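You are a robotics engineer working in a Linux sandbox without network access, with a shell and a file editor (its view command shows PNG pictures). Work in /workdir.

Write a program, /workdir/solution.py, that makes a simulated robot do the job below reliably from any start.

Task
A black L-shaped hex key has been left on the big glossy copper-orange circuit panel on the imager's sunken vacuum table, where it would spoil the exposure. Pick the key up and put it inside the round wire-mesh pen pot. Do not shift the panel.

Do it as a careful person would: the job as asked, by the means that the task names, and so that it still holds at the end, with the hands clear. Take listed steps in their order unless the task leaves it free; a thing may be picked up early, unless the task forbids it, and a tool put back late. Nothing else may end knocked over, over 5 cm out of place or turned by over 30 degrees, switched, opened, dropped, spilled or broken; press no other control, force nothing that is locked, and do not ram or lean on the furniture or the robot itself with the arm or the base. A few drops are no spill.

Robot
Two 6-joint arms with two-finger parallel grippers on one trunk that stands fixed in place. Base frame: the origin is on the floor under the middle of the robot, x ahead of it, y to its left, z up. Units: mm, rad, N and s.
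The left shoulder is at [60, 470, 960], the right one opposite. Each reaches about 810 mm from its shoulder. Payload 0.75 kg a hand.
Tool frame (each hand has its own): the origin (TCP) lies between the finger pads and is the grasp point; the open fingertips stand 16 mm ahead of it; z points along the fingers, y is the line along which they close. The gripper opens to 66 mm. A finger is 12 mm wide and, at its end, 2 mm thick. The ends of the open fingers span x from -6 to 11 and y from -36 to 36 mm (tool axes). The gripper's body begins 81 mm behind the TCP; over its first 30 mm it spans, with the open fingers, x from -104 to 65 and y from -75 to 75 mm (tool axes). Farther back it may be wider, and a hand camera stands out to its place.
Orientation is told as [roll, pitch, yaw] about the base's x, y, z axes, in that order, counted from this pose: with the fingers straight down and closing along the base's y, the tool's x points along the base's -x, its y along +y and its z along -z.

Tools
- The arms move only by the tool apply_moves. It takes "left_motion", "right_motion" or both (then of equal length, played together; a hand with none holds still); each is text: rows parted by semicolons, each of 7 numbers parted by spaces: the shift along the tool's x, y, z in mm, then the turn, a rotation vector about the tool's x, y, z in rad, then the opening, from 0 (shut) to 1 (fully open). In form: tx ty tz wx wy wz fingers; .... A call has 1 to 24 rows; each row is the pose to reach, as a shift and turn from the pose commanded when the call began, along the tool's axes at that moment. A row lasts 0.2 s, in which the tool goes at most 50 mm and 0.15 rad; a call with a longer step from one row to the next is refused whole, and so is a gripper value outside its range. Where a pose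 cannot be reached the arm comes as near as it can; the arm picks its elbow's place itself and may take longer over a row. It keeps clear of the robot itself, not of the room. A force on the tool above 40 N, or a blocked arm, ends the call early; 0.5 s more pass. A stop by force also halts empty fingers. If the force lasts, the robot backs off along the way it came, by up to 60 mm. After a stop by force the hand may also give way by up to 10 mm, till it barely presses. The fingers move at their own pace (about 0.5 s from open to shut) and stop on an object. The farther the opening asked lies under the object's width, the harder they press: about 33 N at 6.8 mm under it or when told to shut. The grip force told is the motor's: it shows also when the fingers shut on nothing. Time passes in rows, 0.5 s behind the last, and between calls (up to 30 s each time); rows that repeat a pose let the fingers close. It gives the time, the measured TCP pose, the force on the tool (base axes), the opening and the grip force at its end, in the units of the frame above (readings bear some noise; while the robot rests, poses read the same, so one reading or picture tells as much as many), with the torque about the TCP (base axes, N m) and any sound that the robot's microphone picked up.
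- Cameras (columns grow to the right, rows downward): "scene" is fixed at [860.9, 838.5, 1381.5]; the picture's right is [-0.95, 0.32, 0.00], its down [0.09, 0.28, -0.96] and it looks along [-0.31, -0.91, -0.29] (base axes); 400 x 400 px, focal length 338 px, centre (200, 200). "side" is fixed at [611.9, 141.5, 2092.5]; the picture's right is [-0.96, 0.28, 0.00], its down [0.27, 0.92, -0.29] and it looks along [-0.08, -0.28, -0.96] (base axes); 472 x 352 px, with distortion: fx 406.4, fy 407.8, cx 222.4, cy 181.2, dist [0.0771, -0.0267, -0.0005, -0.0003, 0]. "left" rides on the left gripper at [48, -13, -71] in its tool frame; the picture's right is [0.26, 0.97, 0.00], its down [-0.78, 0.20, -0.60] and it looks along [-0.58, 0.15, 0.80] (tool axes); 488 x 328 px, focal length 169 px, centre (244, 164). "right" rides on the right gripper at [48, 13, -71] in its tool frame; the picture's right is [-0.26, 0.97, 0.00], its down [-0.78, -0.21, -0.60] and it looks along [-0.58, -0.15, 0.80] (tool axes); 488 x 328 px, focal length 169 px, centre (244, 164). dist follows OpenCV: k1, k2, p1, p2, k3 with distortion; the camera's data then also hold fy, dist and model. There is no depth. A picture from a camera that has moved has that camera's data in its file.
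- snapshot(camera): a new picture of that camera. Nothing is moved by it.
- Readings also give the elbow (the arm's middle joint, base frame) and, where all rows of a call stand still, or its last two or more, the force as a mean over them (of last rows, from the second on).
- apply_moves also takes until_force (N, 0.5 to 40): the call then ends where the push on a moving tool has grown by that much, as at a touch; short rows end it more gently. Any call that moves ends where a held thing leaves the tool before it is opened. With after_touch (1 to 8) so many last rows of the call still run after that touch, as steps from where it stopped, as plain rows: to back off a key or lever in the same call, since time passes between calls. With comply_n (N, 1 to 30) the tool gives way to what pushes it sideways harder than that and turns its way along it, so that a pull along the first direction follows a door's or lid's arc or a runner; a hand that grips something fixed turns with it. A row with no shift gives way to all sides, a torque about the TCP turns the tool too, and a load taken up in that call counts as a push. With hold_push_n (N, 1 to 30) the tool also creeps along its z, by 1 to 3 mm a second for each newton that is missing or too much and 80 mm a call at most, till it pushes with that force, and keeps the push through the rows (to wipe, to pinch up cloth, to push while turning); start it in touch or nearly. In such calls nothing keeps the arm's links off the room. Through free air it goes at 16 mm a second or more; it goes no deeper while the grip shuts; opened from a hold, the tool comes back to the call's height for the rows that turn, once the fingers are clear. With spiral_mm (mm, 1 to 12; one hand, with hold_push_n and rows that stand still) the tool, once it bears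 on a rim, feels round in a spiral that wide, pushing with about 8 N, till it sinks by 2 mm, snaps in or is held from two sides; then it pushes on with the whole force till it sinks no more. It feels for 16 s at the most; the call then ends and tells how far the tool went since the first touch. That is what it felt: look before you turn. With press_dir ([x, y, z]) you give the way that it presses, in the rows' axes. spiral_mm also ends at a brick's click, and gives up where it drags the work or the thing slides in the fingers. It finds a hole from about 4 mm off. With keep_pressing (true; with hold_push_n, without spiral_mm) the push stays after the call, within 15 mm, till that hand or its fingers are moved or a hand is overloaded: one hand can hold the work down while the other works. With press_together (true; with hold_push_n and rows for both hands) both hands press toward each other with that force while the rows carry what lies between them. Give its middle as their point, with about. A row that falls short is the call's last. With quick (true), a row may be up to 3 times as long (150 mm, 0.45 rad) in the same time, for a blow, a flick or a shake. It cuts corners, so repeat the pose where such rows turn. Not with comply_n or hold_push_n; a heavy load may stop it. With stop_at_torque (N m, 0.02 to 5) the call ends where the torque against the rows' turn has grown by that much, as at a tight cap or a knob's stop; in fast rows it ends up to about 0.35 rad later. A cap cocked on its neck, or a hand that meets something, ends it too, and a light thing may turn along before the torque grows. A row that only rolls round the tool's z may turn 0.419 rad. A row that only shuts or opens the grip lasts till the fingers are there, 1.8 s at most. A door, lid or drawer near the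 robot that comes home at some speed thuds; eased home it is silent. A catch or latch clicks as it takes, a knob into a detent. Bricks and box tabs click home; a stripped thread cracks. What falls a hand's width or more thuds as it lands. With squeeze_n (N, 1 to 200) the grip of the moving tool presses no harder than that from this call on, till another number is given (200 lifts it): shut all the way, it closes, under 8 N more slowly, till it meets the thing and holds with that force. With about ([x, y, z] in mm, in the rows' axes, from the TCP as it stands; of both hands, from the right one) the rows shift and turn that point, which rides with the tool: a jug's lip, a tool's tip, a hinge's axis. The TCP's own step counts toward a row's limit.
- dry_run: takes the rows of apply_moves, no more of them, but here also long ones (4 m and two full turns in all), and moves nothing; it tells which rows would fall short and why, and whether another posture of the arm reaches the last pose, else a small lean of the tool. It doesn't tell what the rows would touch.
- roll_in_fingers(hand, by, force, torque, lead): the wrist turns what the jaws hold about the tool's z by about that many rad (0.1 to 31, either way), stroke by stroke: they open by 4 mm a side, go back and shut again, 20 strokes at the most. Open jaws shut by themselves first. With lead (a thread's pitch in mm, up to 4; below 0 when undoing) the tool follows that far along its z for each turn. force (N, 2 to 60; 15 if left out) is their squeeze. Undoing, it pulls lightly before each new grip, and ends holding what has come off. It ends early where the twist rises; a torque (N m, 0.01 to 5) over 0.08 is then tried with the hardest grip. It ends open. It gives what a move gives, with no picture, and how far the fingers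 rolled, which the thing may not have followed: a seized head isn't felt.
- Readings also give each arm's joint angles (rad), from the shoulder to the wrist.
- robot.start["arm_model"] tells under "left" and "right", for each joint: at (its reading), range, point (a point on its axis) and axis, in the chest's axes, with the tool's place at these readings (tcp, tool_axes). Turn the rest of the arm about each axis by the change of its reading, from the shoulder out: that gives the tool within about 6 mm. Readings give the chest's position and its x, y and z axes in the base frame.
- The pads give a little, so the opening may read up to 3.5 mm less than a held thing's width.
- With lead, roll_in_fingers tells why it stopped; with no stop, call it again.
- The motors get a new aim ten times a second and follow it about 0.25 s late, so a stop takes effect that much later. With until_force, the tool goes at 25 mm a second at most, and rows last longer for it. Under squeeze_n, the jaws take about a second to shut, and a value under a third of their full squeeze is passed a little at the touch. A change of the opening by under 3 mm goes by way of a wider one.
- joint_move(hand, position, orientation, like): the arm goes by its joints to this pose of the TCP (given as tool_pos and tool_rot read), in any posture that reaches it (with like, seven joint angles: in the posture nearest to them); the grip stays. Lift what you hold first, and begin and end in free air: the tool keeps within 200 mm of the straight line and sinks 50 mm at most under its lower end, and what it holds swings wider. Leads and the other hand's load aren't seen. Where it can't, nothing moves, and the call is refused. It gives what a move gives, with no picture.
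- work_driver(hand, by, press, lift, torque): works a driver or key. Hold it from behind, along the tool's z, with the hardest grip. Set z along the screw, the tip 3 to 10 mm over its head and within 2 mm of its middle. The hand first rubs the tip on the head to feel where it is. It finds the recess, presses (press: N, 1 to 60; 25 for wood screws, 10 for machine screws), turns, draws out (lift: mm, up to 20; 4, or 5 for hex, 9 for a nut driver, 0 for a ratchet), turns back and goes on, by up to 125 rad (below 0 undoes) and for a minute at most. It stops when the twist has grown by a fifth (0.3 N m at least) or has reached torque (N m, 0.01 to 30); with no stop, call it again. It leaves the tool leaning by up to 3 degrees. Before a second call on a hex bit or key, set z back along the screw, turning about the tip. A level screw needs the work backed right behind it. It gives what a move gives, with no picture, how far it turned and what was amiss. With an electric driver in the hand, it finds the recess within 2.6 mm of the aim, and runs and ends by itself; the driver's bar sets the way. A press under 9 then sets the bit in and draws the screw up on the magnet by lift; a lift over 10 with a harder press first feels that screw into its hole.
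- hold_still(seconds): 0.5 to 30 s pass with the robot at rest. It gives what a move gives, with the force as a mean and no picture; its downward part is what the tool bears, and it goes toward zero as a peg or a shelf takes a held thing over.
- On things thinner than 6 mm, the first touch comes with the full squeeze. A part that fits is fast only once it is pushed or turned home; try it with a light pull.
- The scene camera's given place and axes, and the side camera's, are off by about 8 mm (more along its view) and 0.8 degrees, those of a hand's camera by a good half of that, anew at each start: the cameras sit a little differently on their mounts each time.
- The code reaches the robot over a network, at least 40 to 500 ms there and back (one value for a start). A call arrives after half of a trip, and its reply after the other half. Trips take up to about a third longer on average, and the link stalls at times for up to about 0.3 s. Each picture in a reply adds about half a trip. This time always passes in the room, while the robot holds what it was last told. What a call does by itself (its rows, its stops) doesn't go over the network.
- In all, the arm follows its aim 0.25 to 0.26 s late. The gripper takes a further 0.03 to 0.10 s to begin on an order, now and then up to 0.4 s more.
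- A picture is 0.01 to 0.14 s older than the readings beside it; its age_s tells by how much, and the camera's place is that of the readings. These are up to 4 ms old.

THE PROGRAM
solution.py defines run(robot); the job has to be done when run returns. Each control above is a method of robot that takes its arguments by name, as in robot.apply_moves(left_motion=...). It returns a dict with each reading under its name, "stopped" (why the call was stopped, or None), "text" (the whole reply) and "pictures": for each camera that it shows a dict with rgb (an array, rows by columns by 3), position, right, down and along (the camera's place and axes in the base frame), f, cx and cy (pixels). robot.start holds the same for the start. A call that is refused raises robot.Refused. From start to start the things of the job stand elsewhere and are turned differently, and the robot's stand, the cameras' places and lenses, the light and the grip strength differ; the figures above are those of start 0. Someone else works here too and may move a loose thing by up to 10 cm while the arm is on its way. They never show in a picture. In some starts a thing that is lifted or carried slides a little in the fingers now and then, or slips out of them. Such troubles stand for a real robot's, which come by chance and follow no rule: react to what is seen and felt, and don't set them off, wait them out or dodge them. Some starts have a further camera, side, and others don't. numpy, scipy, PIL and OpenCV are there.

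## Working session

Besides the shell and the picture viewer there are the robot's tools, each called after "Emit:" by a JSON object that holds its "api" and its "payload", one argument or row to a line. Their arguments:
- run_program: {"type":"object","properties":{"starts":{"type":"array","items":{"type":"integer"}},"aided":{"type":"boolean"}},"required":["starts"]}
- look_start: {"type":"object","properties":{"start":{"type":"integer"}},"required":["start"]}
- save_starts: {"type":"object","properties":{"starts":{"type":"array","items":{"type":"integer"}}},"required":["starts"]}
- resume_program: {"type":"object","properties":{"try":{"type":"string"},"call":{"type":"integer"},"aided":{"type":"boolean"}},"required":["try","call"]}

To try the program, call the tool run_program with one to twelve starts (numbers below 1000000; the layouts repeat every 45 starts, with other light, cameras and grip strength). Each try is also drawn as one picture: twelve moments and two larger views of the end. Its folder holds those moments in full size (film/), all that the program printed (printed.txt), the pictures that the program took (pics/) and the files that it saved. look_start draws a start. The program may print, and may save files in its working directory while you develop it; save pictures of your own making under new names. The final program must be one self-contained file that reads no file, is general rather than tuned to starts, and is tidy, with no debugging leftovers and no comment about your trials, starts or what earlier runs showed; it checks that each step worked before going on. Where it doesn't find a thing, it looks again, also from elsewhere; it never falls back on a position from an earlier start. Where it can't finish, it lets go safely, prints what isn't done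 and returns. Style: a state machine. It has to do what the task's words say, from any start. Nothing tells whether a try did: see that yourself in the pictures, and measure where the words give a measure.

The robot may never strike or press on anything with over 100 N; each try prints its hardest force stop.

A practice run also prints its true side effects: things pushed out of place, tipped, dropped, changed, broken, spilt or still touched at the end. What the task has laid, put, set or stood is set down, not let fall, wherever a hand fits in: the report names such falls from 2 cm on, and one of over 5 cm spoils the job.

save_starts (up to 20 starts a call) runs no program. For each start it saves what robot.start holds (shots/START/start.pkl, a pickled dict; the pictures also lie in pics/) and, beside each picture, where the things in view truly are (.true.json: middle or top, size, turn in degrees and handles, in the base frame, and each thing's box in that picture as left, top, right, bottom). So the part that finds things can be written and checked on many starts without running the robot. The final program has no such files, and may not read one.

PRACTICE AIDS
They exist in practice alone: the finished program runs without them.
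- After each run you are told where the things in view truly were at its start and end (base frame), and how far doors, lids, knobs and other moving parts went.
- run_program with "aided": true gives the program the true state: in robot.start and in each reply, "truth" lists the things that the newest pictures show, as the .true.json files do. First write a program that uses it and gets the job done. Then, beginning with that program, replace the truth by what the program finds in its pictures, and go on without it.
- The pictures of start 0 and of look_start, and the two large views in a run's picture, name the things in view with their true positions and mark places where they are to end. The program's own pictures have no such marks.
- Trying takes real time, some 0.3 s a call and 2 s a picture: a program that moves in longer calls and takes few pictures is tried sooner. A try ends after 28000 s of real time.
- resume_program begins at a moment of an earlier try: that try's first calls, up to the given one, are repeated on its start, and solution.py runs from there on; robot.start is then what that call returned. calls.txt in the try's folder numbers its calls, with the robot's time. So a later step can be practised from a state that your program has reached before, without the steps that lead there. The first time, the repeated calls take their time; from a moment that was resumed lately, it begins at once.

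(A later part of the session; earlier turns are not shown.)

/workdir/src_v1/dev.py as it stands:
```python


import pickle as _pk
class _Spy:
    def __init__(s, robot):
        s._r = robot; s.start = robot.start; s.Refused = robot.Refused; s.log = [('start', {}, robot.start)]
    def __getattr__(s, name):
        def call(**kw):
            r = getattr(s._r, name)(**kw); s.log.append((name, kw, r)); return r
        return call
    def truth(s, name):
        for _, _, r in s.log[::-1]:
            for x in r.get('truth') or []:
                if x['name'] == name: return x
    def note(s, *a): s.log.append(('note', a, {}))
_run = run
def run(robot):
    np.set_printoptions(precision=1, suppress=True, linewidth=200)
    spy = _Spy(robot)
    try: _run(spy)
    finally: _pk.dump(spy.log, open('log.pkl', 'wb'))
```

```bash
cd /workdir && ls && cat b.sh && wc -l src/*.py && cat src/p4_job.py
```

```text
a1.py
a2.py
a3.py
a4.py
a5.py
a6.py
a7.py
a8.py
b.sh
base_exp.py
calls.py
d1.py
d2.py
d3.py
d4.py
d5.py
d6.py
ds.py
ed.py
k1.pkl
k1.py
k2.pkl
k2.py
k3.py
k4.py
k5.py
k6.py
k7.py
k8.py
k9.py
kin.py
lv.py
man.py
mont.py
moved.py
o1.txt
o2.txt
p1.py
p2.py
p3.py
pics
q1.pkl
q1.py
q2.py
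q3.py
q4.py
runs
say.py
shots
slips.py
solution.py
src
src_v1
start0
study.py
summ.py
summ2.py
t1.py
tips.py
touch.py
v
vk.py
vw.py
cd /workdir; cat src/p1_vision.py src/p2_arm.py src/p3_plan.py src/p4_job.py src/dev.py > solution.py; python3 -c "import ast;ast.parse(open('/workdir/solution.py').read())"
   72 src/dev.py
   47 src/e1.py
   11 src/e2.py
   11 src/e3.py
   10 src/e4.py
  455 src/p1_vision.py
  165 src/p2_arm.py
  276 src/p3_plan.py
  384 src/p4_job.py
 1431 total


# ---------------------------------------------------------------------------- the job

SURE, SEEN, FAINT = 0.6, 0.42, 0.28     # scores of a fit, for key and pot alike
RIM_SEEN = 0.4                          # the least contrast of the rim round the fingers
KEY_AREA = 90                           # the least that the key covers of the pot's floor
MAX_STEPS, MAX_SETBACKS = 80, 8


class GiveUp(Exception):
    """The job cannot be finished."""


def apart(one, other):
    return np.linalg.norm((one.middle - other.middle)[:2])


class Job:
    """The state machine. Each state does one step, checks it and returns the next state."""

    def __init__(self, robot):
        self.robot = robot
        self.arms = [Arm(robot, name) for name in HANDS]
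        self.fixed_cameras = [name for name in robot.start["pictures"] if name not in HANDS]
        self.yaw = room_yaw(View(robot.start["pictures"]["scene"]))
        self.overviews = []
        self.counter = self.pot = self.key = None
        self.lead = None                # where to look for the key first
        self.grasp = self.laid = None   # the planned grasp, and where it will lay the key
        self.load = None                # the held key's points, from the fingertips in tool axes
        self.insertion = None
        self.setbacks = 0

    @property
    def holder(self):
        return next((arm for arm in self.arms if arm.holding), None)

    def nearest_arm(self, point):
        return min(self.arms, key=lambda arm: np.linalg.norm(arm.shoulder - point))

    # ---- moving

    def travel(self, arm, tip, axes, width=FULL_WIDTH):
        """Takes a hand to a pose, with the other one out of its way."""
        for other in self.arms:
            if other is not arm:
                self.park(other)
        self.fly(arm, np.array(tip, float), axes, width)

    @staticmethod
    def fly(arm, tip, axes, width=FULL_WIDTH):
        """Takes a hand to a pose, over everything on the station. Empty fingers open to width."""
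        for place in way_up(arm, arm.aim, arm.tilt @ arm.aim_axes, SAFE_Z + KEY_LONG * arm.holding):
            arm.move(place, None, 22)
        if not arm.holding:
            arm.opening = width / FULL_WIDTH
        way = way_up(arm, tip, axes, SAFE_Z)[::-1] + [tip]
        for place in way:
            arm.move(place, axes, 40 if place is way[0] and not arm.holding else 22)

    def park(self, arm):
        home = arm.shoulder + [240, 0, 200]
        if np.linalg.norm(arm.aim - home) > 40:
            self.fly(arm, home, leaning(0, 0))

    @staticmethod
    def settle(arm, tip, axes, rounds=2):
        """Moves until the fingertips themselves, not only their aim, are over the place."""
        arm.move(tip, axes, 15)
        for _ in range(rounds):
            miss = (tip - arm.tip) * [1, 1, 0]
            if np.linalg.norm(miss) > 2:
                arm.move(arm.aim + miss.clip(-8, 8), None, 10)

    @staticmethod
    def rise(arm, height):
        """Raises the fingertips to a height; the soft arm hangs well under a rising aim."""
        for extra in (15, 3, 3):
            if arm.tip[2] < height - 4:
                goal = arm.aim[2] + height - arm.tip[2] + extra
                for place in way_up(arm, arm.aim, arm.tilt @ arm.aim_axes, goal):
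                    arm.move(place, None, 10)

    @staticmethod
    def touch_down(arm, tip, doubt):
        """Lowers the hand until something bears it, then takes the weight off."""
        drift = (arm.aim - arm.tip).clip(-4, 4) * [1, 1, 0]
        arm.move(tip + drift + UP * 12, None, 8)
        for _ in range(int(doubt + 30) // 2):
            before = arm.tip
            miss = ((tip - before) * [0.5, 0.5, 0]).clip(-1.5, 1.5) * (before[2] > tip[2] + 7)
            arm.move(arm.aim + miss - UP * 2.5, None, 5)
            lag = arm.tip[2] - arm.aim[2]
            if before[2] - arm.tip[2] < 0.7 and lag > (4 if arm.tip[2] < tip[2] + 7 else 10):
                arm.move(arm.aim + UP * lag * 0.9, None, 5)
                return
            if arm.tip[2] < tip[2] - doubt:
                break
        raise Blocked("nothing bears the hand where a surface should be")

    @staticmethod
    def lift_off(arm):
        """Raises the resting fingertips by a hair, so that they cannot drag what they rest on."""
        rest = arm.tip
        for _ in range(16):
            drift = ((rest - arm.tip) * [0.5, 0.5, 0]).clip(-1.5, 1.5)
            arm.move(arm.aim + drift + UP * 2, None, 5)
            if arm.tip[2] > rest[2] + 0.5:
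                return

    def set_down(self, laid):
        """Lays the held key flat on the surface, lets go and lifts the hand."""
        arm = self.holder
        tip, axes = self.grasp.pose(laid)
        self.rise(arm, CARRY_Z)
        arm.move(np.r_[tip[:2], arm.aim[2]], axes, 15)
        arm.look(self.yaw)
        arm.move(np.r_[tip[:2], CARRY_Z], axes, 12)
        self.touch_down(arm, tip, 16)
        arm.holding, self.key, self.lead = False, laid, laid.middle
        arm.set_opening(20)
        self.rise(arm, CARRY_Z)

    # ---- looking

    def look_at(self, point, **options):
        """A hand camera's view of the point, or None where no hand gets to see it."""
        arm = self.holder or self.nearest_arm(point)
        pose = viewing_pose(arm, point, **options)
        if pose is None:
            return None
        self.travel(arm, *pose)
        return arm.look(self.yaw)

    def places_to_look(self, lead, search):
        """The last known place, then what the wide views suggest, then the whole workspace."""
        if lead is not None:
            yield lead, 0.0
            yield lead, -0.5
        views = [View(self.robot.snapshot(camera=name)["pictures"][name]) for name in self.fixed_cameras]
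        views += self.overviews * (lead is None)
        likely = list(likeliest_places([thing for view in views for thing in search(view, REACHABLE)]))
        scan = list(ground_grid(REACHABLE, 170, COUNTER_Z)[1:, 1:].reshape(-1, 3) - [85, 85, 0])
        middle = lead if lead is not None else likely[0] if likely else scan[0]
        scan.sort(key=lambda point: np.linalg.norm(point - middle))
        for point, swing in [(p, s) for s in (0.0, -0.5) for p in likely[:3]] + [(p, 0.0) for p in scan]:
            yield point, swing

    def seek(self, lead, search):
        """Looks at one place after another until a find is clear, or two views agree on it."""
        earlier = []
        for point, swing in self.places_to_look(lead, search):
            for more in (0.0, 0.5, -0.3):
                view = self.look_at(point, swing=swing + more)
                finds = search(view, box_around(point, 160)) if view else []
                finds = [find for find in finds if find.score > SEEN]
                for find in finds:
                    if find.score > SURE or any(apart(find, other) < 20 for other in earlier):
                        return find
                if not finds:
                    break
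                earlier, point = earlier + finds, finds[0].middle
        return None

    def refit_key(self, view, shift):
        """The key in a new view: where it was, unless it shows better somewhere near."""
        key = fit_key(view, self.key, shift, 7.0)
        if key.score < SEEN:
            for other in search_key(view, box_around(key.middle, 160), self.counter)[:1]:
                lost, elsewhere = key.score < FAINT, apart(other, key) > 20
                if other.score > SEEN and lost and not elsewhere or other.score > SURE and elsewhere:
                    return other
        return key

    def key_has_moved(self, key):
        return key.side != self.key.side or np.abs(key.points() - self.key.points()).max() > 22

    # ---- states

    def survey(self):
        """Each hand's camera looks over its half of the station."""
        self.overviews = []
        for arm in self.arms:
            for x, z, lean in ((300, 1150, 0), (460, 1130, 18)):
                self.travel(arm, [x, arm.sign * 190, z], leaning(0, np.radians(lean)))
                self.overviews.append(arm.look(self.yaw))
        self.counter = Counter(self.overviews)
        return self.find_pot

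    def find_pot(self):
        pot = self.seek(self.pot and self.pot.middle, search_pot)
        if pot is None:
            raise GiveUp("the pen pot was not found")
        if self.pot is None:
            self.counter = Counter(self.overviews, pot)
        self.pot = pot
        return self.sight_pot if self.holder else self.find_key

    def find_key(self):
        self.key = self.seek(self.lead, lambda view, box: search_key(view, box, self.counter))
        if self.key is None:
            raise GiveUp("the hex key was not found")
        self.lead = self.key.middle
        return self.choose_grasp

    def choose_grasp(self):
        """Takes the key for the pot if it lies right for that; else plans to lay it so."""
        taker = self.nearest_arm(self.pot.base)
        if self.counter.margin(self.key.middle) > 0:
            for self.grasp in upright_grasps(taker):
                if self.grasp.comfort(self.key, self.pot, self.counter) > 0.15:
                    return self.approach
        plan = plan_relay(lifting_grasps(self.arms), self.key, taker, self.pot, self.counter)
        if plan is None:
            raise GiveUp("no hand can take the key where it lies")
        self.grasp, self.laid = plan
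        return self.approach

    def approach(self):
        """Steers the open fingers in by sight."""
        grasp, arm = self.grasp, self.grasp.arm
        self.travel(arm, grasp.stations(self.key)[0], grasp.pose(self.key)[1], GRASP_WIDTH)
        for step, shift in enumerate((8, 3, 3)):
            if step:
                self.settle(arm, grasp.stations(self.key)[1], grasp.pose(self.key)[1], 1)
            key = self.refit_key(arm.look(self.yaw), shift)
            if key.score < FAINT:
                return self.find_key
            moved = self.key_has_moved(key)
            self.key, self.lead = key, key.middle
            if moved:
                return self.choose_grasp
            if not key.gauged:
                self.key = replace(key, level=key.bend[2] - KEY_RADIUS, gauged=True)
        return self.pinch

    def pinch(self):
        """Sets the fingertips on the surface on both sides of the key and closes them."""
        grasp, arm = self.grasp, self.grasp.arm
        tip, axes = grasp.pose(self.key)
        self.settle(arm, np.r_[tip[:2], arm.aim[2] - 8], axes, 1)
        self.touch_down(arm, tip, 14)
        if abs(arm.tip[2] - self.key.bend[2]) > 8:
            self.key = replace(self.key, bend=np.r_[self.key.bend[:2], arm.tip[2]],
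                               level=arm.tip[2] - KEY_RADIUS)
            return self.approach
        key = self.refit_key(arm.look(self.yaw), 2)
        if key.score > SEEN and self.key_has_moved(key):
            self.key, self.lead = key, key.middle
            self.rise(arm, CARRY_Z)
            return self.choose_grasp
        if self.counter.level(self.key.middle) < COUNTER_Z:
            self.lift_off(arm)
        arm.set_opening(0)
        if not EMPTY_WIDTH < arm.width < 3 * KEY_RADIUS:
            raise Blocked("the fingers did not close on the key")
        self.key, self.grasp = grasp.gripped(self.key), replace(grasp, skew=0.0)
        self.load = (self.key.points() - tip) @ axes
        arm.holding = True
        self.rise(arm, CARRY_Z)
        return self.carry_to_pot if grasp.upright else self.lay_down

    def lay_down(self):
        arm = self.holder
        self.set_down(self.laid)
        arm.move(self.grasp.stations(self.key)[0], None, 20)
        key = self.refit_key(arm.look(self.yaw), 6)
        if key.score < SEEN:
            return self.find_key
        self.key, self.lead = key, key.middle
        return self.choose_grasp

    def plan_for_pot(self):
        """Plans the way into the pot, and gives the pose from which to sight it."""
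        self.insertion = plan_insertion(self.holder, self.load, self.pot, self.counter)
        if self.insertion is None:
            raise GiveUp("the hand cannot reach into the pot")
        return sighting_place(self.holder, self.insertion[0], self.load, self.pot), self.insertion[0]

    def carry_to_pot(self):
        """Turns the key upright and brings it to just short of the pot."""
        arm = self.holder
        arm.play(low_way(arm, self.load, *self.plan_for_pot(), self.pot))
        return self.sight_pot

    def sight_pot(self):
        """Measures the pot from the hand that holds the key."""
        arm = self.holder
        place, axes = self.plan_for_pot()
        self.rise(arm, place[2] - 10)
        arm.move(np.r_[place[:2], max(place[2], arm.aim[2])], axes, 15)
        found = search_pot(arm.look(self.yaw), box_around(self.pot.base, 130))
        if not found or found[0].score < FAINT:
            return self.find_pot
        moved = apart(found[0], self.pot) > 25
        self.pot = found[0]
        return self.sight_pot if moved else self.stand_in_pot

    def stand_in_pot(self):
        """Lowers the key's short leg through the mouth to the floor, and lets go."""
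        arm, pot = self.holder, self.pot
        above, inside = self.insertion
        self.settle(arm, np.r_[over_mouth(above, self.load, pot, 0)[:2], arm.aim[2]], above, 0)
        arm.look(self.yaw)
        self.settle(arm, over_mouth(above, self.load, pot, 20), above)
        self.settle(arm, over_mouth(above, self.load, pot, -15), above, 1)
        self.settle(arm, pot.base + stand_offset(inside, self.load)[0] + UP * 30, inside, 1)
        view = arm.look(self.yaw)
        pot = fit_pot(view, pot, 3, 3)
        if pot_contrast(view, pot.base[None], 0.0, 60, 0.2)[0, 0] < RIM_SEEN:
            return self.sight_pot
        self.touch_down(arm, pot.base + stand_offset(arm.axes, self.load)[0], 20)
        arm.holding, self.lead = False, pot.base
        arm.set_opening(RELEASE_WIDTH)
        self.rise(arm, pot.mouth[2] + 50)
        return self.check

    def check(self):
        """Looks down into the pot for the key."""
        arm, above = self.grasp.arm, self.insertion[0]
        over_pot = over_mouth(above, self.load, self.pot, 10)
        for place in (over_pot, (over_pot + sighting_place(arm, above, self.load, self.pot)) / 2):
            self.travel(arm, place, above)
            view = arm.look(self.yaw)
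            for pot in search_pot(view, box_around(self.pot.base, 130))[:1]:
                if pot.score > FAINT and key_in_pot(view, pot) > KEY_AREA:
                    return None
        return self.find_key

    def recover(self):
        """After a slip or a blocked move: frees the hands and takes the job up again."""
        self.setbacks += 1
        if self.setbacks > MAX_SETBACKS:
            raise GiveUp("too many moves went wrong")
        if self.holder:
            self.rise(self.holder, CARRY_Z)
            return self.sight_pot if self.grasp.upright else self.lay_down
        for arm in self.arms:
            if arm.width < RELEASE_WIDTH:
                arm.set_opening(RELEASE_WIDTH)
            self.rise(arm, CARRY_Z)
        if self.pot is None:
            return self.survey
        by_pot = self.insertion is not None and self.pot.gap(self.lead[None]) < 60
        return self.check if by_pot else self.find_key

    def work(self):
        state = self.survey
        for _ in range(MAX_STEPS):
            try:
                state = state()
            except Slipped:
                if self.holder:
                    self.lead = np.r_[self.holder.tip[:2], COUNTER_Z]
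                    self.holder.holding = False
                state = self.recover
            except (Blocked, self.robot.Refused):
                state = self.recover
            if state is None:
                return
        raise GiveUp("the key would not go into the pot")

    def clear_hands(self):
        """Puts a key that is still held back where it was taken, and parks both arms."""
        if self.holder:
            tip, axes = self.grasp.pose(self.key)
            self.fly(self.holder, np.r_[tip[:2], CARRY_Z], axes)
            self.set_down(self.key)
        for arm in self.arms:
            self.park(arm)


def run(robot):
    job = Job(robot)
    try:
        job.work()
        print("The hex key stands in the pen pot.")
    except GiveUp as reason:
        print("Not done: the hex key is not in the pen pot; %s." % reason)
    try:
        job.clear_hands()
    except (Blocked, Slipped, robot.Refused) as trouble:
        print("Not done: the arms are not parked. %s" % trouble)
```

```bash
cd /workdir && cat src/p2_arm.py src/dev.py
```

```text
# ---------------------------------------------------------------------------- the arms

FINGERS_DOWN = np.diag([-1.0, 1.0, -1.0])
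EMPTY_WIDTH = 1.5


def leaning(azimuth, lean):
    """Tool axes with the fingers leaning towards an azimuth and the camera underneath."""
    return turn(UP * azimuth) @ turn([0, -lean, 0]) @ FINGERS_DOWN


class Blocked(Exception):
    """A move could not be made as planned."""


class Slipped(Exception):
    """The key has left the fingers."""


class Arm:
    """One arm. Poses are those of the fingertips (TIP), with the tool's true axes."""

    def __init__(self, robot, name):
        self.robot, self.name = robot, name
        self.sign = 1 if name == "left" else -1
        start = self.reading = robot.start
        model = start["arm_model"][name]
        points = np.array(model["point"])
        self.shoulder = start["chest position"] + points[1] @ np.array(start["chest axes"])
        self.links = np.linalg.norm(np.diff([*points[[1, 3, 5]], model["tcp"]], axis=0), axis=1)
        self.tilt = np.eye(3)           # true axes = tilt @ axes as read
        self.aim_tcp, self.aim_axes = self.read_pose()
        self.opening = 1.0
        self.holding = False
        camera = View(start["pictures"][name])
        self.drawn_mount = self.mount = (camera.position - self.aim_tcp) @ self.aim_axes
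        self.camera_axes = self.aim_axes.T @ camera.axes
        self.brightest = start["pictures"][name]["rgb"]     # of all pictures with open fingers
        self.last_look = None

    def read_pose(self):
        axes = Rotation.from_euler("xyz", self.reading[self.name + "_tool_rot"]).as_matrix()
        return np.array(self.reading[self.name + "_tool_pos"], float), axes @ FINGERS_DOWN

    @property
    def tip(self):
        tcp, axes = self.read_pose()
        return tcp + axes @ TIP

    @property
    def axes(self):
        return self.tilt @ self.read_pose()[1]

    @property
    def aim(self):
        return self.aim_tcp + self.aim_axes @ TIP

    @property
    def width(self):
        return self.reading[self.name + "_width"]

    def joints(self, tcp, axes):
        """Base yaw, upper arm and forearm pitch and the three wrist angles; NaN out of reach."""
        upper, fore, hand = self.links
        x, y, z = axes.T
        wrist = tcp - hand * z - self.shoulder
        span = np.linalg.norm(wrist, axis=-1)
        span = np.where((200 < span) & (span < upper + fore - 1), span, np.nan)
        yaw = np.arctan2(wrist[..., 1], wrist[..., 0])
        pitch = np.arccos(wrist[..., 2] / span)
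        lift = pitch - np.arccos((span ** 2 + upper ** 2 - fore ** 2) / (2 * span * upper))
        dip = pitch + np.arccos((span ** 2 + fore ** 2 - upper ** 2) / (2 * span * fore))
        sin, cos = np.sin(dip)[..., None], np.cos(dip)[..., None]
        ahead, below = heading(yaw) * sin + UP * cos, heading(yaw) * cos - UP * sin
        return np.stack([yaw, lift, dip, np.arctan2(heading(yaw + np.pi / 2) @ z, below @ z),
                         np.arccos((ahead @ z).clip(-1, 1)), np.arctan2(ahead @ y, -ahead @ x)], -1)

    def ease(self, tip, axes):
        """How far (rad) poses keep the arm from its limits; below zero they are out of reach."""
        read = self.tilt.T @ axes
        q = np.moveaxis(self.joints(tip - read @ TIP, read), -1, 0)
        spare = np.min([q[2] - q[1] - 0.4, 1.38 - q[1], 2.2 - abs(q[3]), q[4] - 0.2, 2.15 - q[4],
                        2.95 - abs(q[5])], axis=0)
        return np.nan_to_num(spare, nan=-1.0)

    def path(self, tip, axes, speed):
        """Tool poses on a straight line, turning the way that the wrist's joints allow."""
        axes = self.tilt.T @ axes
        tcp = tip - axes @ TIP
        q0, q1 = self.joints(self.aim_tcp, self.aim_axes), self.joints(tcp, axes)
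        if np.isnan(q1).any():
            raise Blocked("the pose is out of the %s arm's reach" % self.name)
        share = np.linspace(0, 1, 41)[:, None]
        if np.isnan(q0).any() or np.abs(q1 - q0).max() < 0.3:
            turns = self.aim_axes @ turn(share * rotvec(self.aim_axes.T @ axes))
        else:
            q = q0 + share * (q1 - q0)
            turns = (Rotation.from_euler("ZY", q[:, [0, 2]])
                     * Rotation.from_euler("ZYZ", q[:, 3:])).as_matrix()
        swing = np.linalg.norm(rotvec(turns[:-1].transpose(0, 2, 1) @ turns[1:]), axis=1).max() * 40
        count = int(np.ceil(max(np.linalg.norm(tcp - self.aim_tcp) / speed,
                                swing / min(0.1, speed / 150), 1)))
        steps = np.ones(count) if count < 3 else np.r_[0.5, np.ones(count - 1), 0.5]
        shares = np.cumsum(steps) / steps.sum()
        blend = Slerp(share[:, 0], Rotation.from_matrix(turns))
        return [(self.aim + s * (tip - self.aim) - m @ TIP, m)
                for s, m in zip(shares, blend(shares.clip(0, 1)).as_matrix())]

    def play(self, poses, **options):
        for first in range(0, len(poses), 24):
            batch = poses[first:first + 24]
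            rows = [np.r_[(tcp - self.aim_tcp) @ self.aim_axes, rotvec(self.aim_axes.T @ axes),
                          self.opening] for tcp, axes in batch]
            motion = "; ".join(" ".join("%.5f" % v for v in row) for row in rows)
            self.reading = self.robot.apply_moves(**{self.name + "_motion": motion}, **options)
            self.aim_tcp, self.aim_axes = batch[-1]
            stopped = self.reading["stopped"] or ""
            if stopped:
                self.aim_tcp, self.aim_axes = self.read_pose()
            if "left the tool" in stopped or self.holding and self.width < EMPTY_WIDTH:
                raise Slipped
            if stopped:
                raise Blocked(stopped)

    def move(self, tip, axes=None, speed=30.0):
        """Moves the aim, by speed mm a row. The soft arm comes to rest near it."""
        axes = self.tilt @ self.aim_axes if axes is None else axes
        self.play(self.path(np.array(tip, float), axes, speed))

    def set_opening(self, width, **options):
        self.opening = width / FULL_WIDTH
        self.play([(self.aim_tcp, self.aim_axes)] * 3, **options)

    def look(self, yaw):
        """A new view of the hand's camera, placed by its true mount and the room's edges."""
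        picture = self.robot.snapshot(camera=self.name)["pictures"][self.name]
        if self.width > FULL_WIDTH - 0.5:
            self.calibrate_mount(picture)
        view = View(picture)
        view.position, view.axes = self.mount, self.camera_axes
        for side in (-1, 1):
            for solid in (FINGER, CARRIAGE):
                view.hide((solid + [0, max(self.width, 0) / 2, 0]) * [1, side, 1])
        tcp, read = self.read_pose()
        doubt = 0.05
        if self.last_look is not None:
            moved = (np.linalg.norm(tcp - self.last_look[0]) / 400
                     + np.linalg.norm(rotvec(self.last_look[1].T @ read)))
            doubt = min(doubt, 0.02 + 0.06 * moved)
        self.last_look = tcp, read
        view.axes = self.tilt @ read @ self.camera_axes
        change = tilt_error(view, yaw, doubt)
        self.tilt, view.axes = change @ self.tilt, change @ view.axes
        view.position = self.tip + self.axes @ (self.mount - TIP)
        return view

    def calibrate_mount(self, picture):
        self.brightest = np.maximum(self.brightest, picture["rgb"])
        view = View(dict(picture, rgb=self.brightest))
        view.position, view.axes = self.drawn_mount, self.camera_axes
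        mount = mount_from_fingertips(view)
        if mount is not None:
            self.mount = mount


import pickle as _pk, time as _tm, traceback as _tb
_LOG = []
def _note(*a): _LOG.append(('note', a, {}))
def _say(*a): _note('say', ' '.join(str(np.round(x, 2)) if isinstance(x, (float, np.ndarray, np.floating)) else str(x) for x in a))
class _Spy:
    def __init__(s, robot):
        s._r = robot; s.start = robot.start; s.Refused = robot.Refused; _LOG.append(('start', {}, robot.start))
    def __getattr__(s, name):
        def call(**kw):
            r = getattr(s._r, name)(**kw); _LOG.append((name, kw, r)); return r
        return call
def _truth(name):
    for _, _, r in _LOG[::-1]:
        for x in r.get('truth') or []:
            if x['name'] == name: return x
def _wrap(owner, name, after, before=None):
    f = owner[name] if isinstance(owner, dict) else getattr(owner, name)
    static = not isinstance(owner, dict) and isinstance(owner.__dict__[name], staticmethod)
    def g(*a, **k):
        if before: before(*a)
        t = _tm.process_time()
        try: r = f(*a, **k)
        except Exception as e:
            _say('EXC', name, repr(e)[:200]); raise
        if after: after(r, _tm.process_time() - t, *a)
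        return r
    g.__name__ = name
    if isinstance(owner, dict): owner[name] = g
    else: setattr(owner, name, staticmethod(g) if static else g)
def _kd(k): return '%s %.0f %+d s%.2f' % (k.bend.round(), np.degrees(k.yaw) % 360, k.side, k.score)
def _pd(p): return '%s s%.2f' % (p.base.round(), p.score)
def _kt():
    t = _truth('large hex key')
    return t and 'TRUE %s yaw %s tilt %s' % (t['centre'], t['yaw'], t['tilt'])
def _install():
    G = globals()
    for n in 'survey find_pot find_key choose_grasp approach pinch lay_down carry_to_pot sight_pot stand_in_pot check recover'.split():
        _wrap(Job, n, None, lambda *a, n=n: _say('STATE', n))
    _wrap(Arm, 'look', lambda v, t, arm, yaw: _note('view', arm.name, v.position, v.axes, arm.tip, arm.width, arm.mount, arm.tilt, arm.axes, arm.holding))
    def sk(r, t, view, box, *a):
        _say('search_key %.1fs' % t, 'wide' if box[1] - box[0] > 400 else 'near', '|'.join(_kd(k) for k in r))
        if box[1] - box[0] < 400 and r: _note('key', r[0].bend, r[0].yaw, r[0].side, r[0].score)
    _wrap(G, 'search_key', sk)
    def sp(r, t, view, box, *a):
        _say('search_pot %.1fs' % t, 'wide' if box[1] - box[0] > 400 else 'near', '|'.join(_pd(k) for k in r))
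        if box[1] - box[0] < 400 and r: _note('pot', r[0].base, r[0].score)
    _wrap(G, 'search_pot', sp)
    def rk(k, t, job, *a): _say('refit', _kd(k), _kt()); _note('key', k.bend, k.yaw, k.side, k.score)
    _wrap(Job, 'refit_key', rk)
    def fp(p, t, view, guess, *a):
        if guess.score: _say('fit_pot', _pd(p), 'rim', pot_contrast(view, p.base[None], 0., 60, 0.2)[0, 0], _kt()); _note('pot', p.base, p.score)
    _wrap(G, 'fit_pot', fp)
    _wrap(G, 'key_in_pot', lambda r, t, *a: _say('key_in_pot', r, _kt()))
    _wrap(G, 'plan_relay', lambda r, t, *a: _say('relay %.1fs' % t, r and _kd(r[1])))
    def pi(r, t, arm, load, pot, counter):
        _say('insertion %.1fs' % t, r and ('leans', [round(np.degrees(np.arccos(-m[2, 2]))) for m in r], 'room', round(stand_offset(r[1], load)[1], 1))); _note('load', load)
    _wrap(G, 'plan_insertion', pi)
    def cg(r, t, job):
        g = job.grasp; _say('grasp', g.arm.name, 'LS'[not g.on_long_leg], g.towards, round(np.degrees(g.lean)), g.skew, g.upright, 'comfort', g.comfort(job.key, job.pot, job.counter)); _note('counter', job.counter.inland)
    _wrap(Job, 'choose_grasp', cg)
    _p = []
    _wrap(Job, 'lift_off', lambda r, t, arm: _say('lifted', arm.tip - _p[-1]), lambda arm: _p.append(arm.tip))
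    _wrap(Job, 'touch_down', lambda r, t, arm, tip, d: _say('touched', arm.tip - tip, 'F', arm.reading[arm.name + '_contact_force']))
_run = run
def run(robot):
    np.set_printoptions(precision=1, suppress=True, linewidth=200)
    _install()
    try: _run(_Spy(robot))
    except Exception: _say('CRASH', _tb.format_exc()); raise
    finally: _pk.dump(_LOG, open('log.pkl', 'wb'))
```

```bash
cd /workdir && cat src/p3_plan.py
```

```text
# ---------------------------------------------------------------------------- planning

GRASP_WIDTH, RELEASE_WIDTH = 34.0, 12.0
UPRIGHT_LEAN = np.radians(45)       # of the hand that will turn the key upright
UPRIGHT_GRIP = KEY_LONG - 15        # where it holds the long leg, from the bend
CARRY_Z = COUNTER_Z + 35
VIEW_Z = COUNTER_Z + POT_HEIGHT + 50
SAFE_Z = COUNTER_Z + POT_HEIGHT + 90
MIN_EASE = 0.1


def fingers(width):
    """Points along the fingers' edges, from the fingertips, in tool axes."""
    edges = np.linspace(FINGER[:4], FINGER[4:], 23).reshape(-1, 3) + [0, width / 2, 0]
    return np.vstack([edges, edges * [1, -1, 1]]) - TIP


OPEN_FINGERS = fingers(GRASP_WIDTH)[::9]
HAND = np.vstack([BODY - TIP, OPEN_FINGERS])


class Counter:
    """A map of the pale counter top, voted for by the views that show it."""
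    CELL = 5.0

    def __init__(self, views, pot=None):
        self.ground = ground_grid(WORKSPACE, self.CELL, COUNTER_Z)
        pale, seen = np.zeros((2,) + self.ground.shape[:2])
        for view in views:
            image = np.where(view.silhouette(pot.rings()), np.nan, view.green) if pot else view.green
            green = sample(image, view.project(self.ground))
            ray = view.position - self.ground
            shown = np.isfinite(green) & (unit(ray)[..., 2] > 0.4)
            if shown.sum() > 50:
                weight = shown / np.linalg.norm(ray, axis=-1)
                pale += weight * (green > 0.8 * max(np.percentile(green[shown], 90), 190))
                seen += weight
        top = pale > 0.6 * seen
        if pot:
            top |= pot.gap(self.ground[..., None, :]) < np.where(seen > 0, 10, 60)
        top = top.astype(np.uint8)
        for operation, size in ((cv2.MORPH_CLOSE, 3), (cv2.MORPH_OPEN, 9), (cv2.MORPH_CLOSE, 7)):
            top = cv2.morphologyEx(top, operation, np.ones((size, size), np.uint8))
        patches = cv2.connectedComponents(top)[1]
        areas = np.bincount(patches.ravel(), top.ravel())
        top = areas[patches] > 0.15 * areas.max()
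        self.inland = self.CELL * (distance_transform_edt(np.pad(top, 1))[1:-1, 1:-1]
                                   - distance_transform_edt(~top))

    def margin(self, points):
        """How far points lie inside the counter's edges; negative off the counter."""
        index = np.round((points[..., :2] - self.ground[0, 0, :2]) / self.CELL).astype(int)
        i, j = np.moveaxis(index.clip(0, np.array(self.inland.shape) - 1), -1, 0)
        return self.inland[i, j]

    def on_station(self, points, inset=-8):
        """Whether points lie on the counter or in the bed that it encloses."""
        top = self.ground[self.inland > 0, :2]
        return ((top.min(0) + inset < points[..., :2]) & (points[..., :2] < top.max(0) - inset)).all(-1)

    def at_bed_frame(self, points):
        """Whether any of the points lies by the bed's frame, whose dark gaps look like a key."""
        margin = self.margin(points)
        return bool(((-45 < margin) & (margin < 5) & self.on_station(points, 20)).any())

    def level(self, points):
        return np.where(self.on_station(points, 20) & (self.margin(points) < 0), PANEL_Z, COUNTER_Z)


@dataclass
class Grasp:
    """A pinch across one leg, with the fingers leaning along that leg."""
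    arm: Arm
    on_long_leg: bool
    place: float        # along the leg, from the bend
    towards: int        # 1: the fingers point at the leg's free end; -1: at the bend
    lean: float
    skew: float = 0.0   # how far the closing fingers will swing the key round
    upright: bool = False

    def leg(self, key):
        return key.long_way if self.on_long_leg else key.short_way

    def gripped(self, key):
        """The key as it lies once the fingers have closed on it."""
        swung = replace(key, yaw=key.yaw + self.skew)
        return replace(swung, bend=key.bend + (self.leg(key) - self.leg(swung)) * self.place)

    def pose(self, key):
        key = self.gripped(key)
        way = self.leg(key) * self.towards
        slope = np.tan(self.lean)
        pad_middle = (min(12 * np.cos(self.lean), 3 / slope) - 3 * slope) / 2
        tip = key.bend + self.leg(key) * self.place - way * pad_middle - UP * KEY_RADIUS
        return tip, leaning(np.arctan2(way[1], way[0]), self.lean)

    def stations(self, key):
        """The fingertips' places on the way in, from which the camera sees the key."""
        tip, axes = self.pose(key)
        return [tip - 70 * axes[:, 2] + UP * 35, tip - 30 * axes[:, 2] + UP * 15, tip]

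    def comfort(self, key, pot, counter):
        """From 1 where reach and room are ample to 0 where the hand cannot get to the key."""
        tip, axes = self.pose(key)
        way = np.stack(self.stations(key) + [tip + UP * 60])
        ease = self.arm.ease(way, axes).min(0)
        hand = HAND @ axes.T
        gap = pot.gap(way[:3, ..., None, :] + hand[hand[:, 2] < 175]).min(0)
        sunken = counter.level(key.middle).max() < COUNTER_Z
        low = tip[..., None, :] + (hand if sunken else hand[:len(BODY)])
        over_counter = low[..., 2] - tip[..., None, 2] - sunken * (COUNTER_Z - PANEL_Z)
        headroom = np.maximum(over_counter, -counter.margin(low)).min(-1)
        footing = counter.margin(tip) * (-1 if sunken else 1)
        return np.min([ease / 0.35, (gap - 12) / 40, (headroom - 8) / 12, footing / 15], axis=0).clip(-1, 1)


def upright_grasps(arm):
    return [Grasp(arm, True, UPRIGHT_GRIP, -1, UPRIGHT_LEAN + np.radians(more), skew, True)
            for skew in (0, -0.15, 0.15) for more in (0, -6, 5)]


def lifting_grasps(arms):
    return [Grasp(arm, on_long_leg, place, towards, lean, skew) for arm in arms
            for on_long_leg, place in ((True, 32.0), (False, 22.0)) for towards in (1, -1)
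            for lean in np.radians(np.arange(19, 53, 3)) for skew in (0, -0.2, 0.2, -0.4, 0.4)]


def relay_places(key, taker, pot, counter):
    """For each turn of the key, the places on the counter from which the taker can turn it
    upright, with their comfort."""
    spots = counter.ground[::2, ::2].reshape(-1, 3) + UP * KEY_RADIUS
    spots = spots[(counter.margin(spots) > 10) & (np.linalg.norm(spots - pot.base, axis=1) < 500)]
    for swing in np.radians(np.arange(-180, 180, 10)):
        laid = Key(spots, key.yaw + swing, key.side)
        comfort = np.minimum((counter.margin(laid.points()).min(-1) - 5) / 30,
                             (pot.gap(laid.points()) - 25) / 30)
        for slack in (-0.08, 0.08):
            live = comfort > 0
            if live.any():
                askew = Key(spots[live], laid.yaw + slack, key.side)
                comfort[live] = np.minimum(comfort[live],
                                           upright_grasps(taker)[0].comfort(askew, pot, counter))
        if (comfort > 0).any():
            yield replace(laid, bend=spots[comfort > 0]), comfort[comfort > 0]


def plan_relay(grasps, key, taker, pot, counter):
    """The best of these grasps and the key as it is to be laid for the taker, or None."""
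    def awkwardness(grasp):
        return 0.4 * grasp.lean + 2 * abs(grasp.skew)

    places = list(relay_places(key, taker, pot, counter))
    best, best_worth = None, 0.0
    for grasp in sorted(grasps, key=awkwardness):
        at_start = grasp.comfort(key, pot, counter)
        if at_start * np.exp(-awkwardness(grasp)) <= best_worth:
            continue
        held, hold = grasp.gripped(key), replace(grasp, skew=0.0)
        for laid, comfort in places:
            swing, shifts = laid.yaw - held.yaw, (laid.bend - held.bend) * [1, 1, 0]
            thrift = np.exp(-awkwardness(grasp) - 0.05 * abs(swing)
                            - np.linalg.norm(shifts, axis=1) / 2000)
            worth = np.minimum(comfort, at_start) * thrift
            for to_go in (0.0, 0.33, 0.67):
                live = worth > best_worth
                if live.any():
                    carried = Key((laid.bend - to_go * shifts)[live], laid.yaw - to_go * swing, key.side)
                    worth[live] = np.minimum(worth[live],
                                             thrift[live] * hold.comfort(carried, pot, counter))
            if worth.max() > best_worth:
                best, best_worth = (grasp, replace(laid, bend=laid.bend[worth.argmax()])), worth.max()
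    return best


def stand_offset(axes, load):
    """The fingertips' offset from the pot's base with the key standing on its floor,
    and the room that then remains to the wall."""
    key, hand = load @ axes.T, fingers(RELEASE_WIDTH) @ axes.T
    height = POT_FLOOR + KEY_RADIUS - key[:, 2].min()
    inside = hand[hand[:, 2] + height < POT_HEIGHT + 2]
    rounded = (key[:, None] + KEY_RADIUS * heading(np.arange(8) * np.pi / 4)).reshape(-1, 3)
    (x, y), radius = cv2.minEnclosingCircle(np.vstack([rounded, inside])[:, :2].astype(np.float32))
    return np.array([-x, -y, height]), POT_RADIUS - 1.5 - radius


def over_mouth(axes, load, pot, height):
    """The fingertips' place with the key's short leg centred at this height over the rim."""
    foot = load[[0, -1]] @ axes.T
    return pot.mouth + UP * (height + KEY_RADIUS - foot[:, 2].min()) - foot.mean(0) * [1, 1, 0]


def sighting_place(arm, axes, load, pot):
    """A place short of the pot from which the camera sees it past the fingertips."""
    sight = axes @ (TIP - arm.mount)
    near_edge = pot.base - POT_RADIUS * unit(axes[:, 2] * [1, 1, 0])
    return near_edge + sight * (over_mouth(axes, load, pot, 40) - near_edge)[2] / sight[2]


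def low_way(arm, load, tip, axes, pot):
    """Tool poses that take the held key to a pose as low as the counter and the pot allow,
    so that it would not fall far."""
    poses = arm.path(tip, axes, 15)
    heights = []
    for tcp, read in poses:
        points = tcp + read @ TIP + np.vstack([HAND, load]) @ (arm.tilt @ read).T
        by_pot = np.linalg.norm((points - pot.base)[:, :2], axis=1) < POT_RADIUS + 40
        heights.append(tcp[2] + (np.where(by_pot, pot.mouth[2], COUNTER_Z) + 55 - points[:, 2]).max())
    heights[-1] = poses[-1][0][2]
    rows = np.arange(len(poses))
    heights = (heights - 12 * abs(rows[:, None] - rows)).max(1).clip(arm.aim_tcp[2])
    lift = [(np.r_[arm.aim_tcp[:2], z], arm.aim_axes) for z in np.arange(arm.aim_tcp[2], heights[0], 12)]
    return lift[1:] + [(np.r_[tcp[:2], z], read) for (tcp, read), z in zip(poses, heights)]


def plan_insertion(arm, load, pot, counter):
    """The hand's axes over the pot and inside it, or None.

    Where the pot is far, the hand comes in flatter and rights itself on the way down.
    """
    best, best_worth = None, -25.0
    wrist_now = arm.joints(arm.aim_tcp, arm.aim_axes)[5]
    shapes = [(lean, roll) + stand_offset(turn([roll, 0, 0]) @ leaning(0, -lean), load)
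              for lean in np.radians(np.arange(20, 56, 4)) for roll in np.radians(np.arange(-18, 19, 6))]
    for lean, roll, offset, room in sorted(shapes, key=lambda shape: -shape[3]):
        for azimuth in np.radians(np.arange(0, 360, 10)):
            spin = turn(UP * azimuth)
            tip, inside = pot.base + spin @ offset, spin @ turn([roll, 0, 0]) @ leaning(0, -lean)
            for flatter in (0.0, 0.15, 0.3, 0.45):
                worth = min(room, 12) - 12 * flatter
                if worth <= best_worth or arm.ease(tip, inside) < MIN_EASE:
                    break
                above = inside @ turn([0, flatter, 0])
                way = np.array([over_mouth(above, load, pot, 45), sighting_place(arm, above, load, pot)])
                ease = min(arm.ease(way, above).min(), arm.ease(tip + UP * 20, inside))
                twist = abs(arm.joints(tip - inside @ TIP, inside)[5] - wrist_now)
                worth -= (50 * max(0.3 - ease, 0) + 0.7 * np.nan_to_num(twist)
                          + 0.04 * (80 - counter.margin(way[1]).clip(-40, 80)))
                if ease > 0 and worth > best_worth:
                    best, best_worth = (above, inside), worth
    return best


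def viewing_pose(arm, point, leans=(25, 32, 39, 46, 53, 60, 18, 11, 4), swing=0.0):
    """A pose above the pot's height from which the fingers leave the point in view, or None."""
    away = point - arm.shoulder
    for lean in np.radians(leans):
        axes = leaning(np.arctan2(away[1], away[0]) + swing, lean)
        sight, camera = axes @ unit(np.array([-0.2, 0, 1])), axes @ (arm.mount - TIP)
        distance = max(240, (point[2] - camera[2] - VIEW_Z) / sight[2])
        tip = point - distance * sight - camera
        if arm.ease(tip, axes) > 0.2:
            return tip, axes
    return None


def way_up(arm, tip, axes, height):
    """Places from the tip up to a height, drawn inward where the arm would not reach them."""
    inward = np.arange(0, 200, 5)[:, None] * unit((arm.shoulder - tip) * [1, 1, 0])
    count = int(np.ceil((height - tip[2]) / 70))
    lines = [np.r_[tip[:2], z] + inward for z in np.linspace(tip[2], height, max(count, 0) + 1)[1:]]
    places = [line[np.argmax(arm.ease(line, axes) > MIN_EASE)] for line in lines]
    upright = sum(np.allclose(place[:2], tip[:2]) for place in places)
    return places[max(upright - 1, 0):]


def likeliest_places(sightings):
    """The places of things seen in several views, those with the most support first."""
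    places = np.array([thing.middle for thing in sightings]).reshape(-1, 3)
    scores = np.array([max(thing.score, 0.0) for thing in sightings])
    near = np.linalg.norm((places[:, None] - places)[..., :2], axis=-1) < 50
    while scores.any():
        group = near[(near @ scores ** 2 * (scores > 0)).argmax()] & (scores > 0)
        yield np.average(places[group], 0, scores[group] ** 2)
        scores[group] = 0
```

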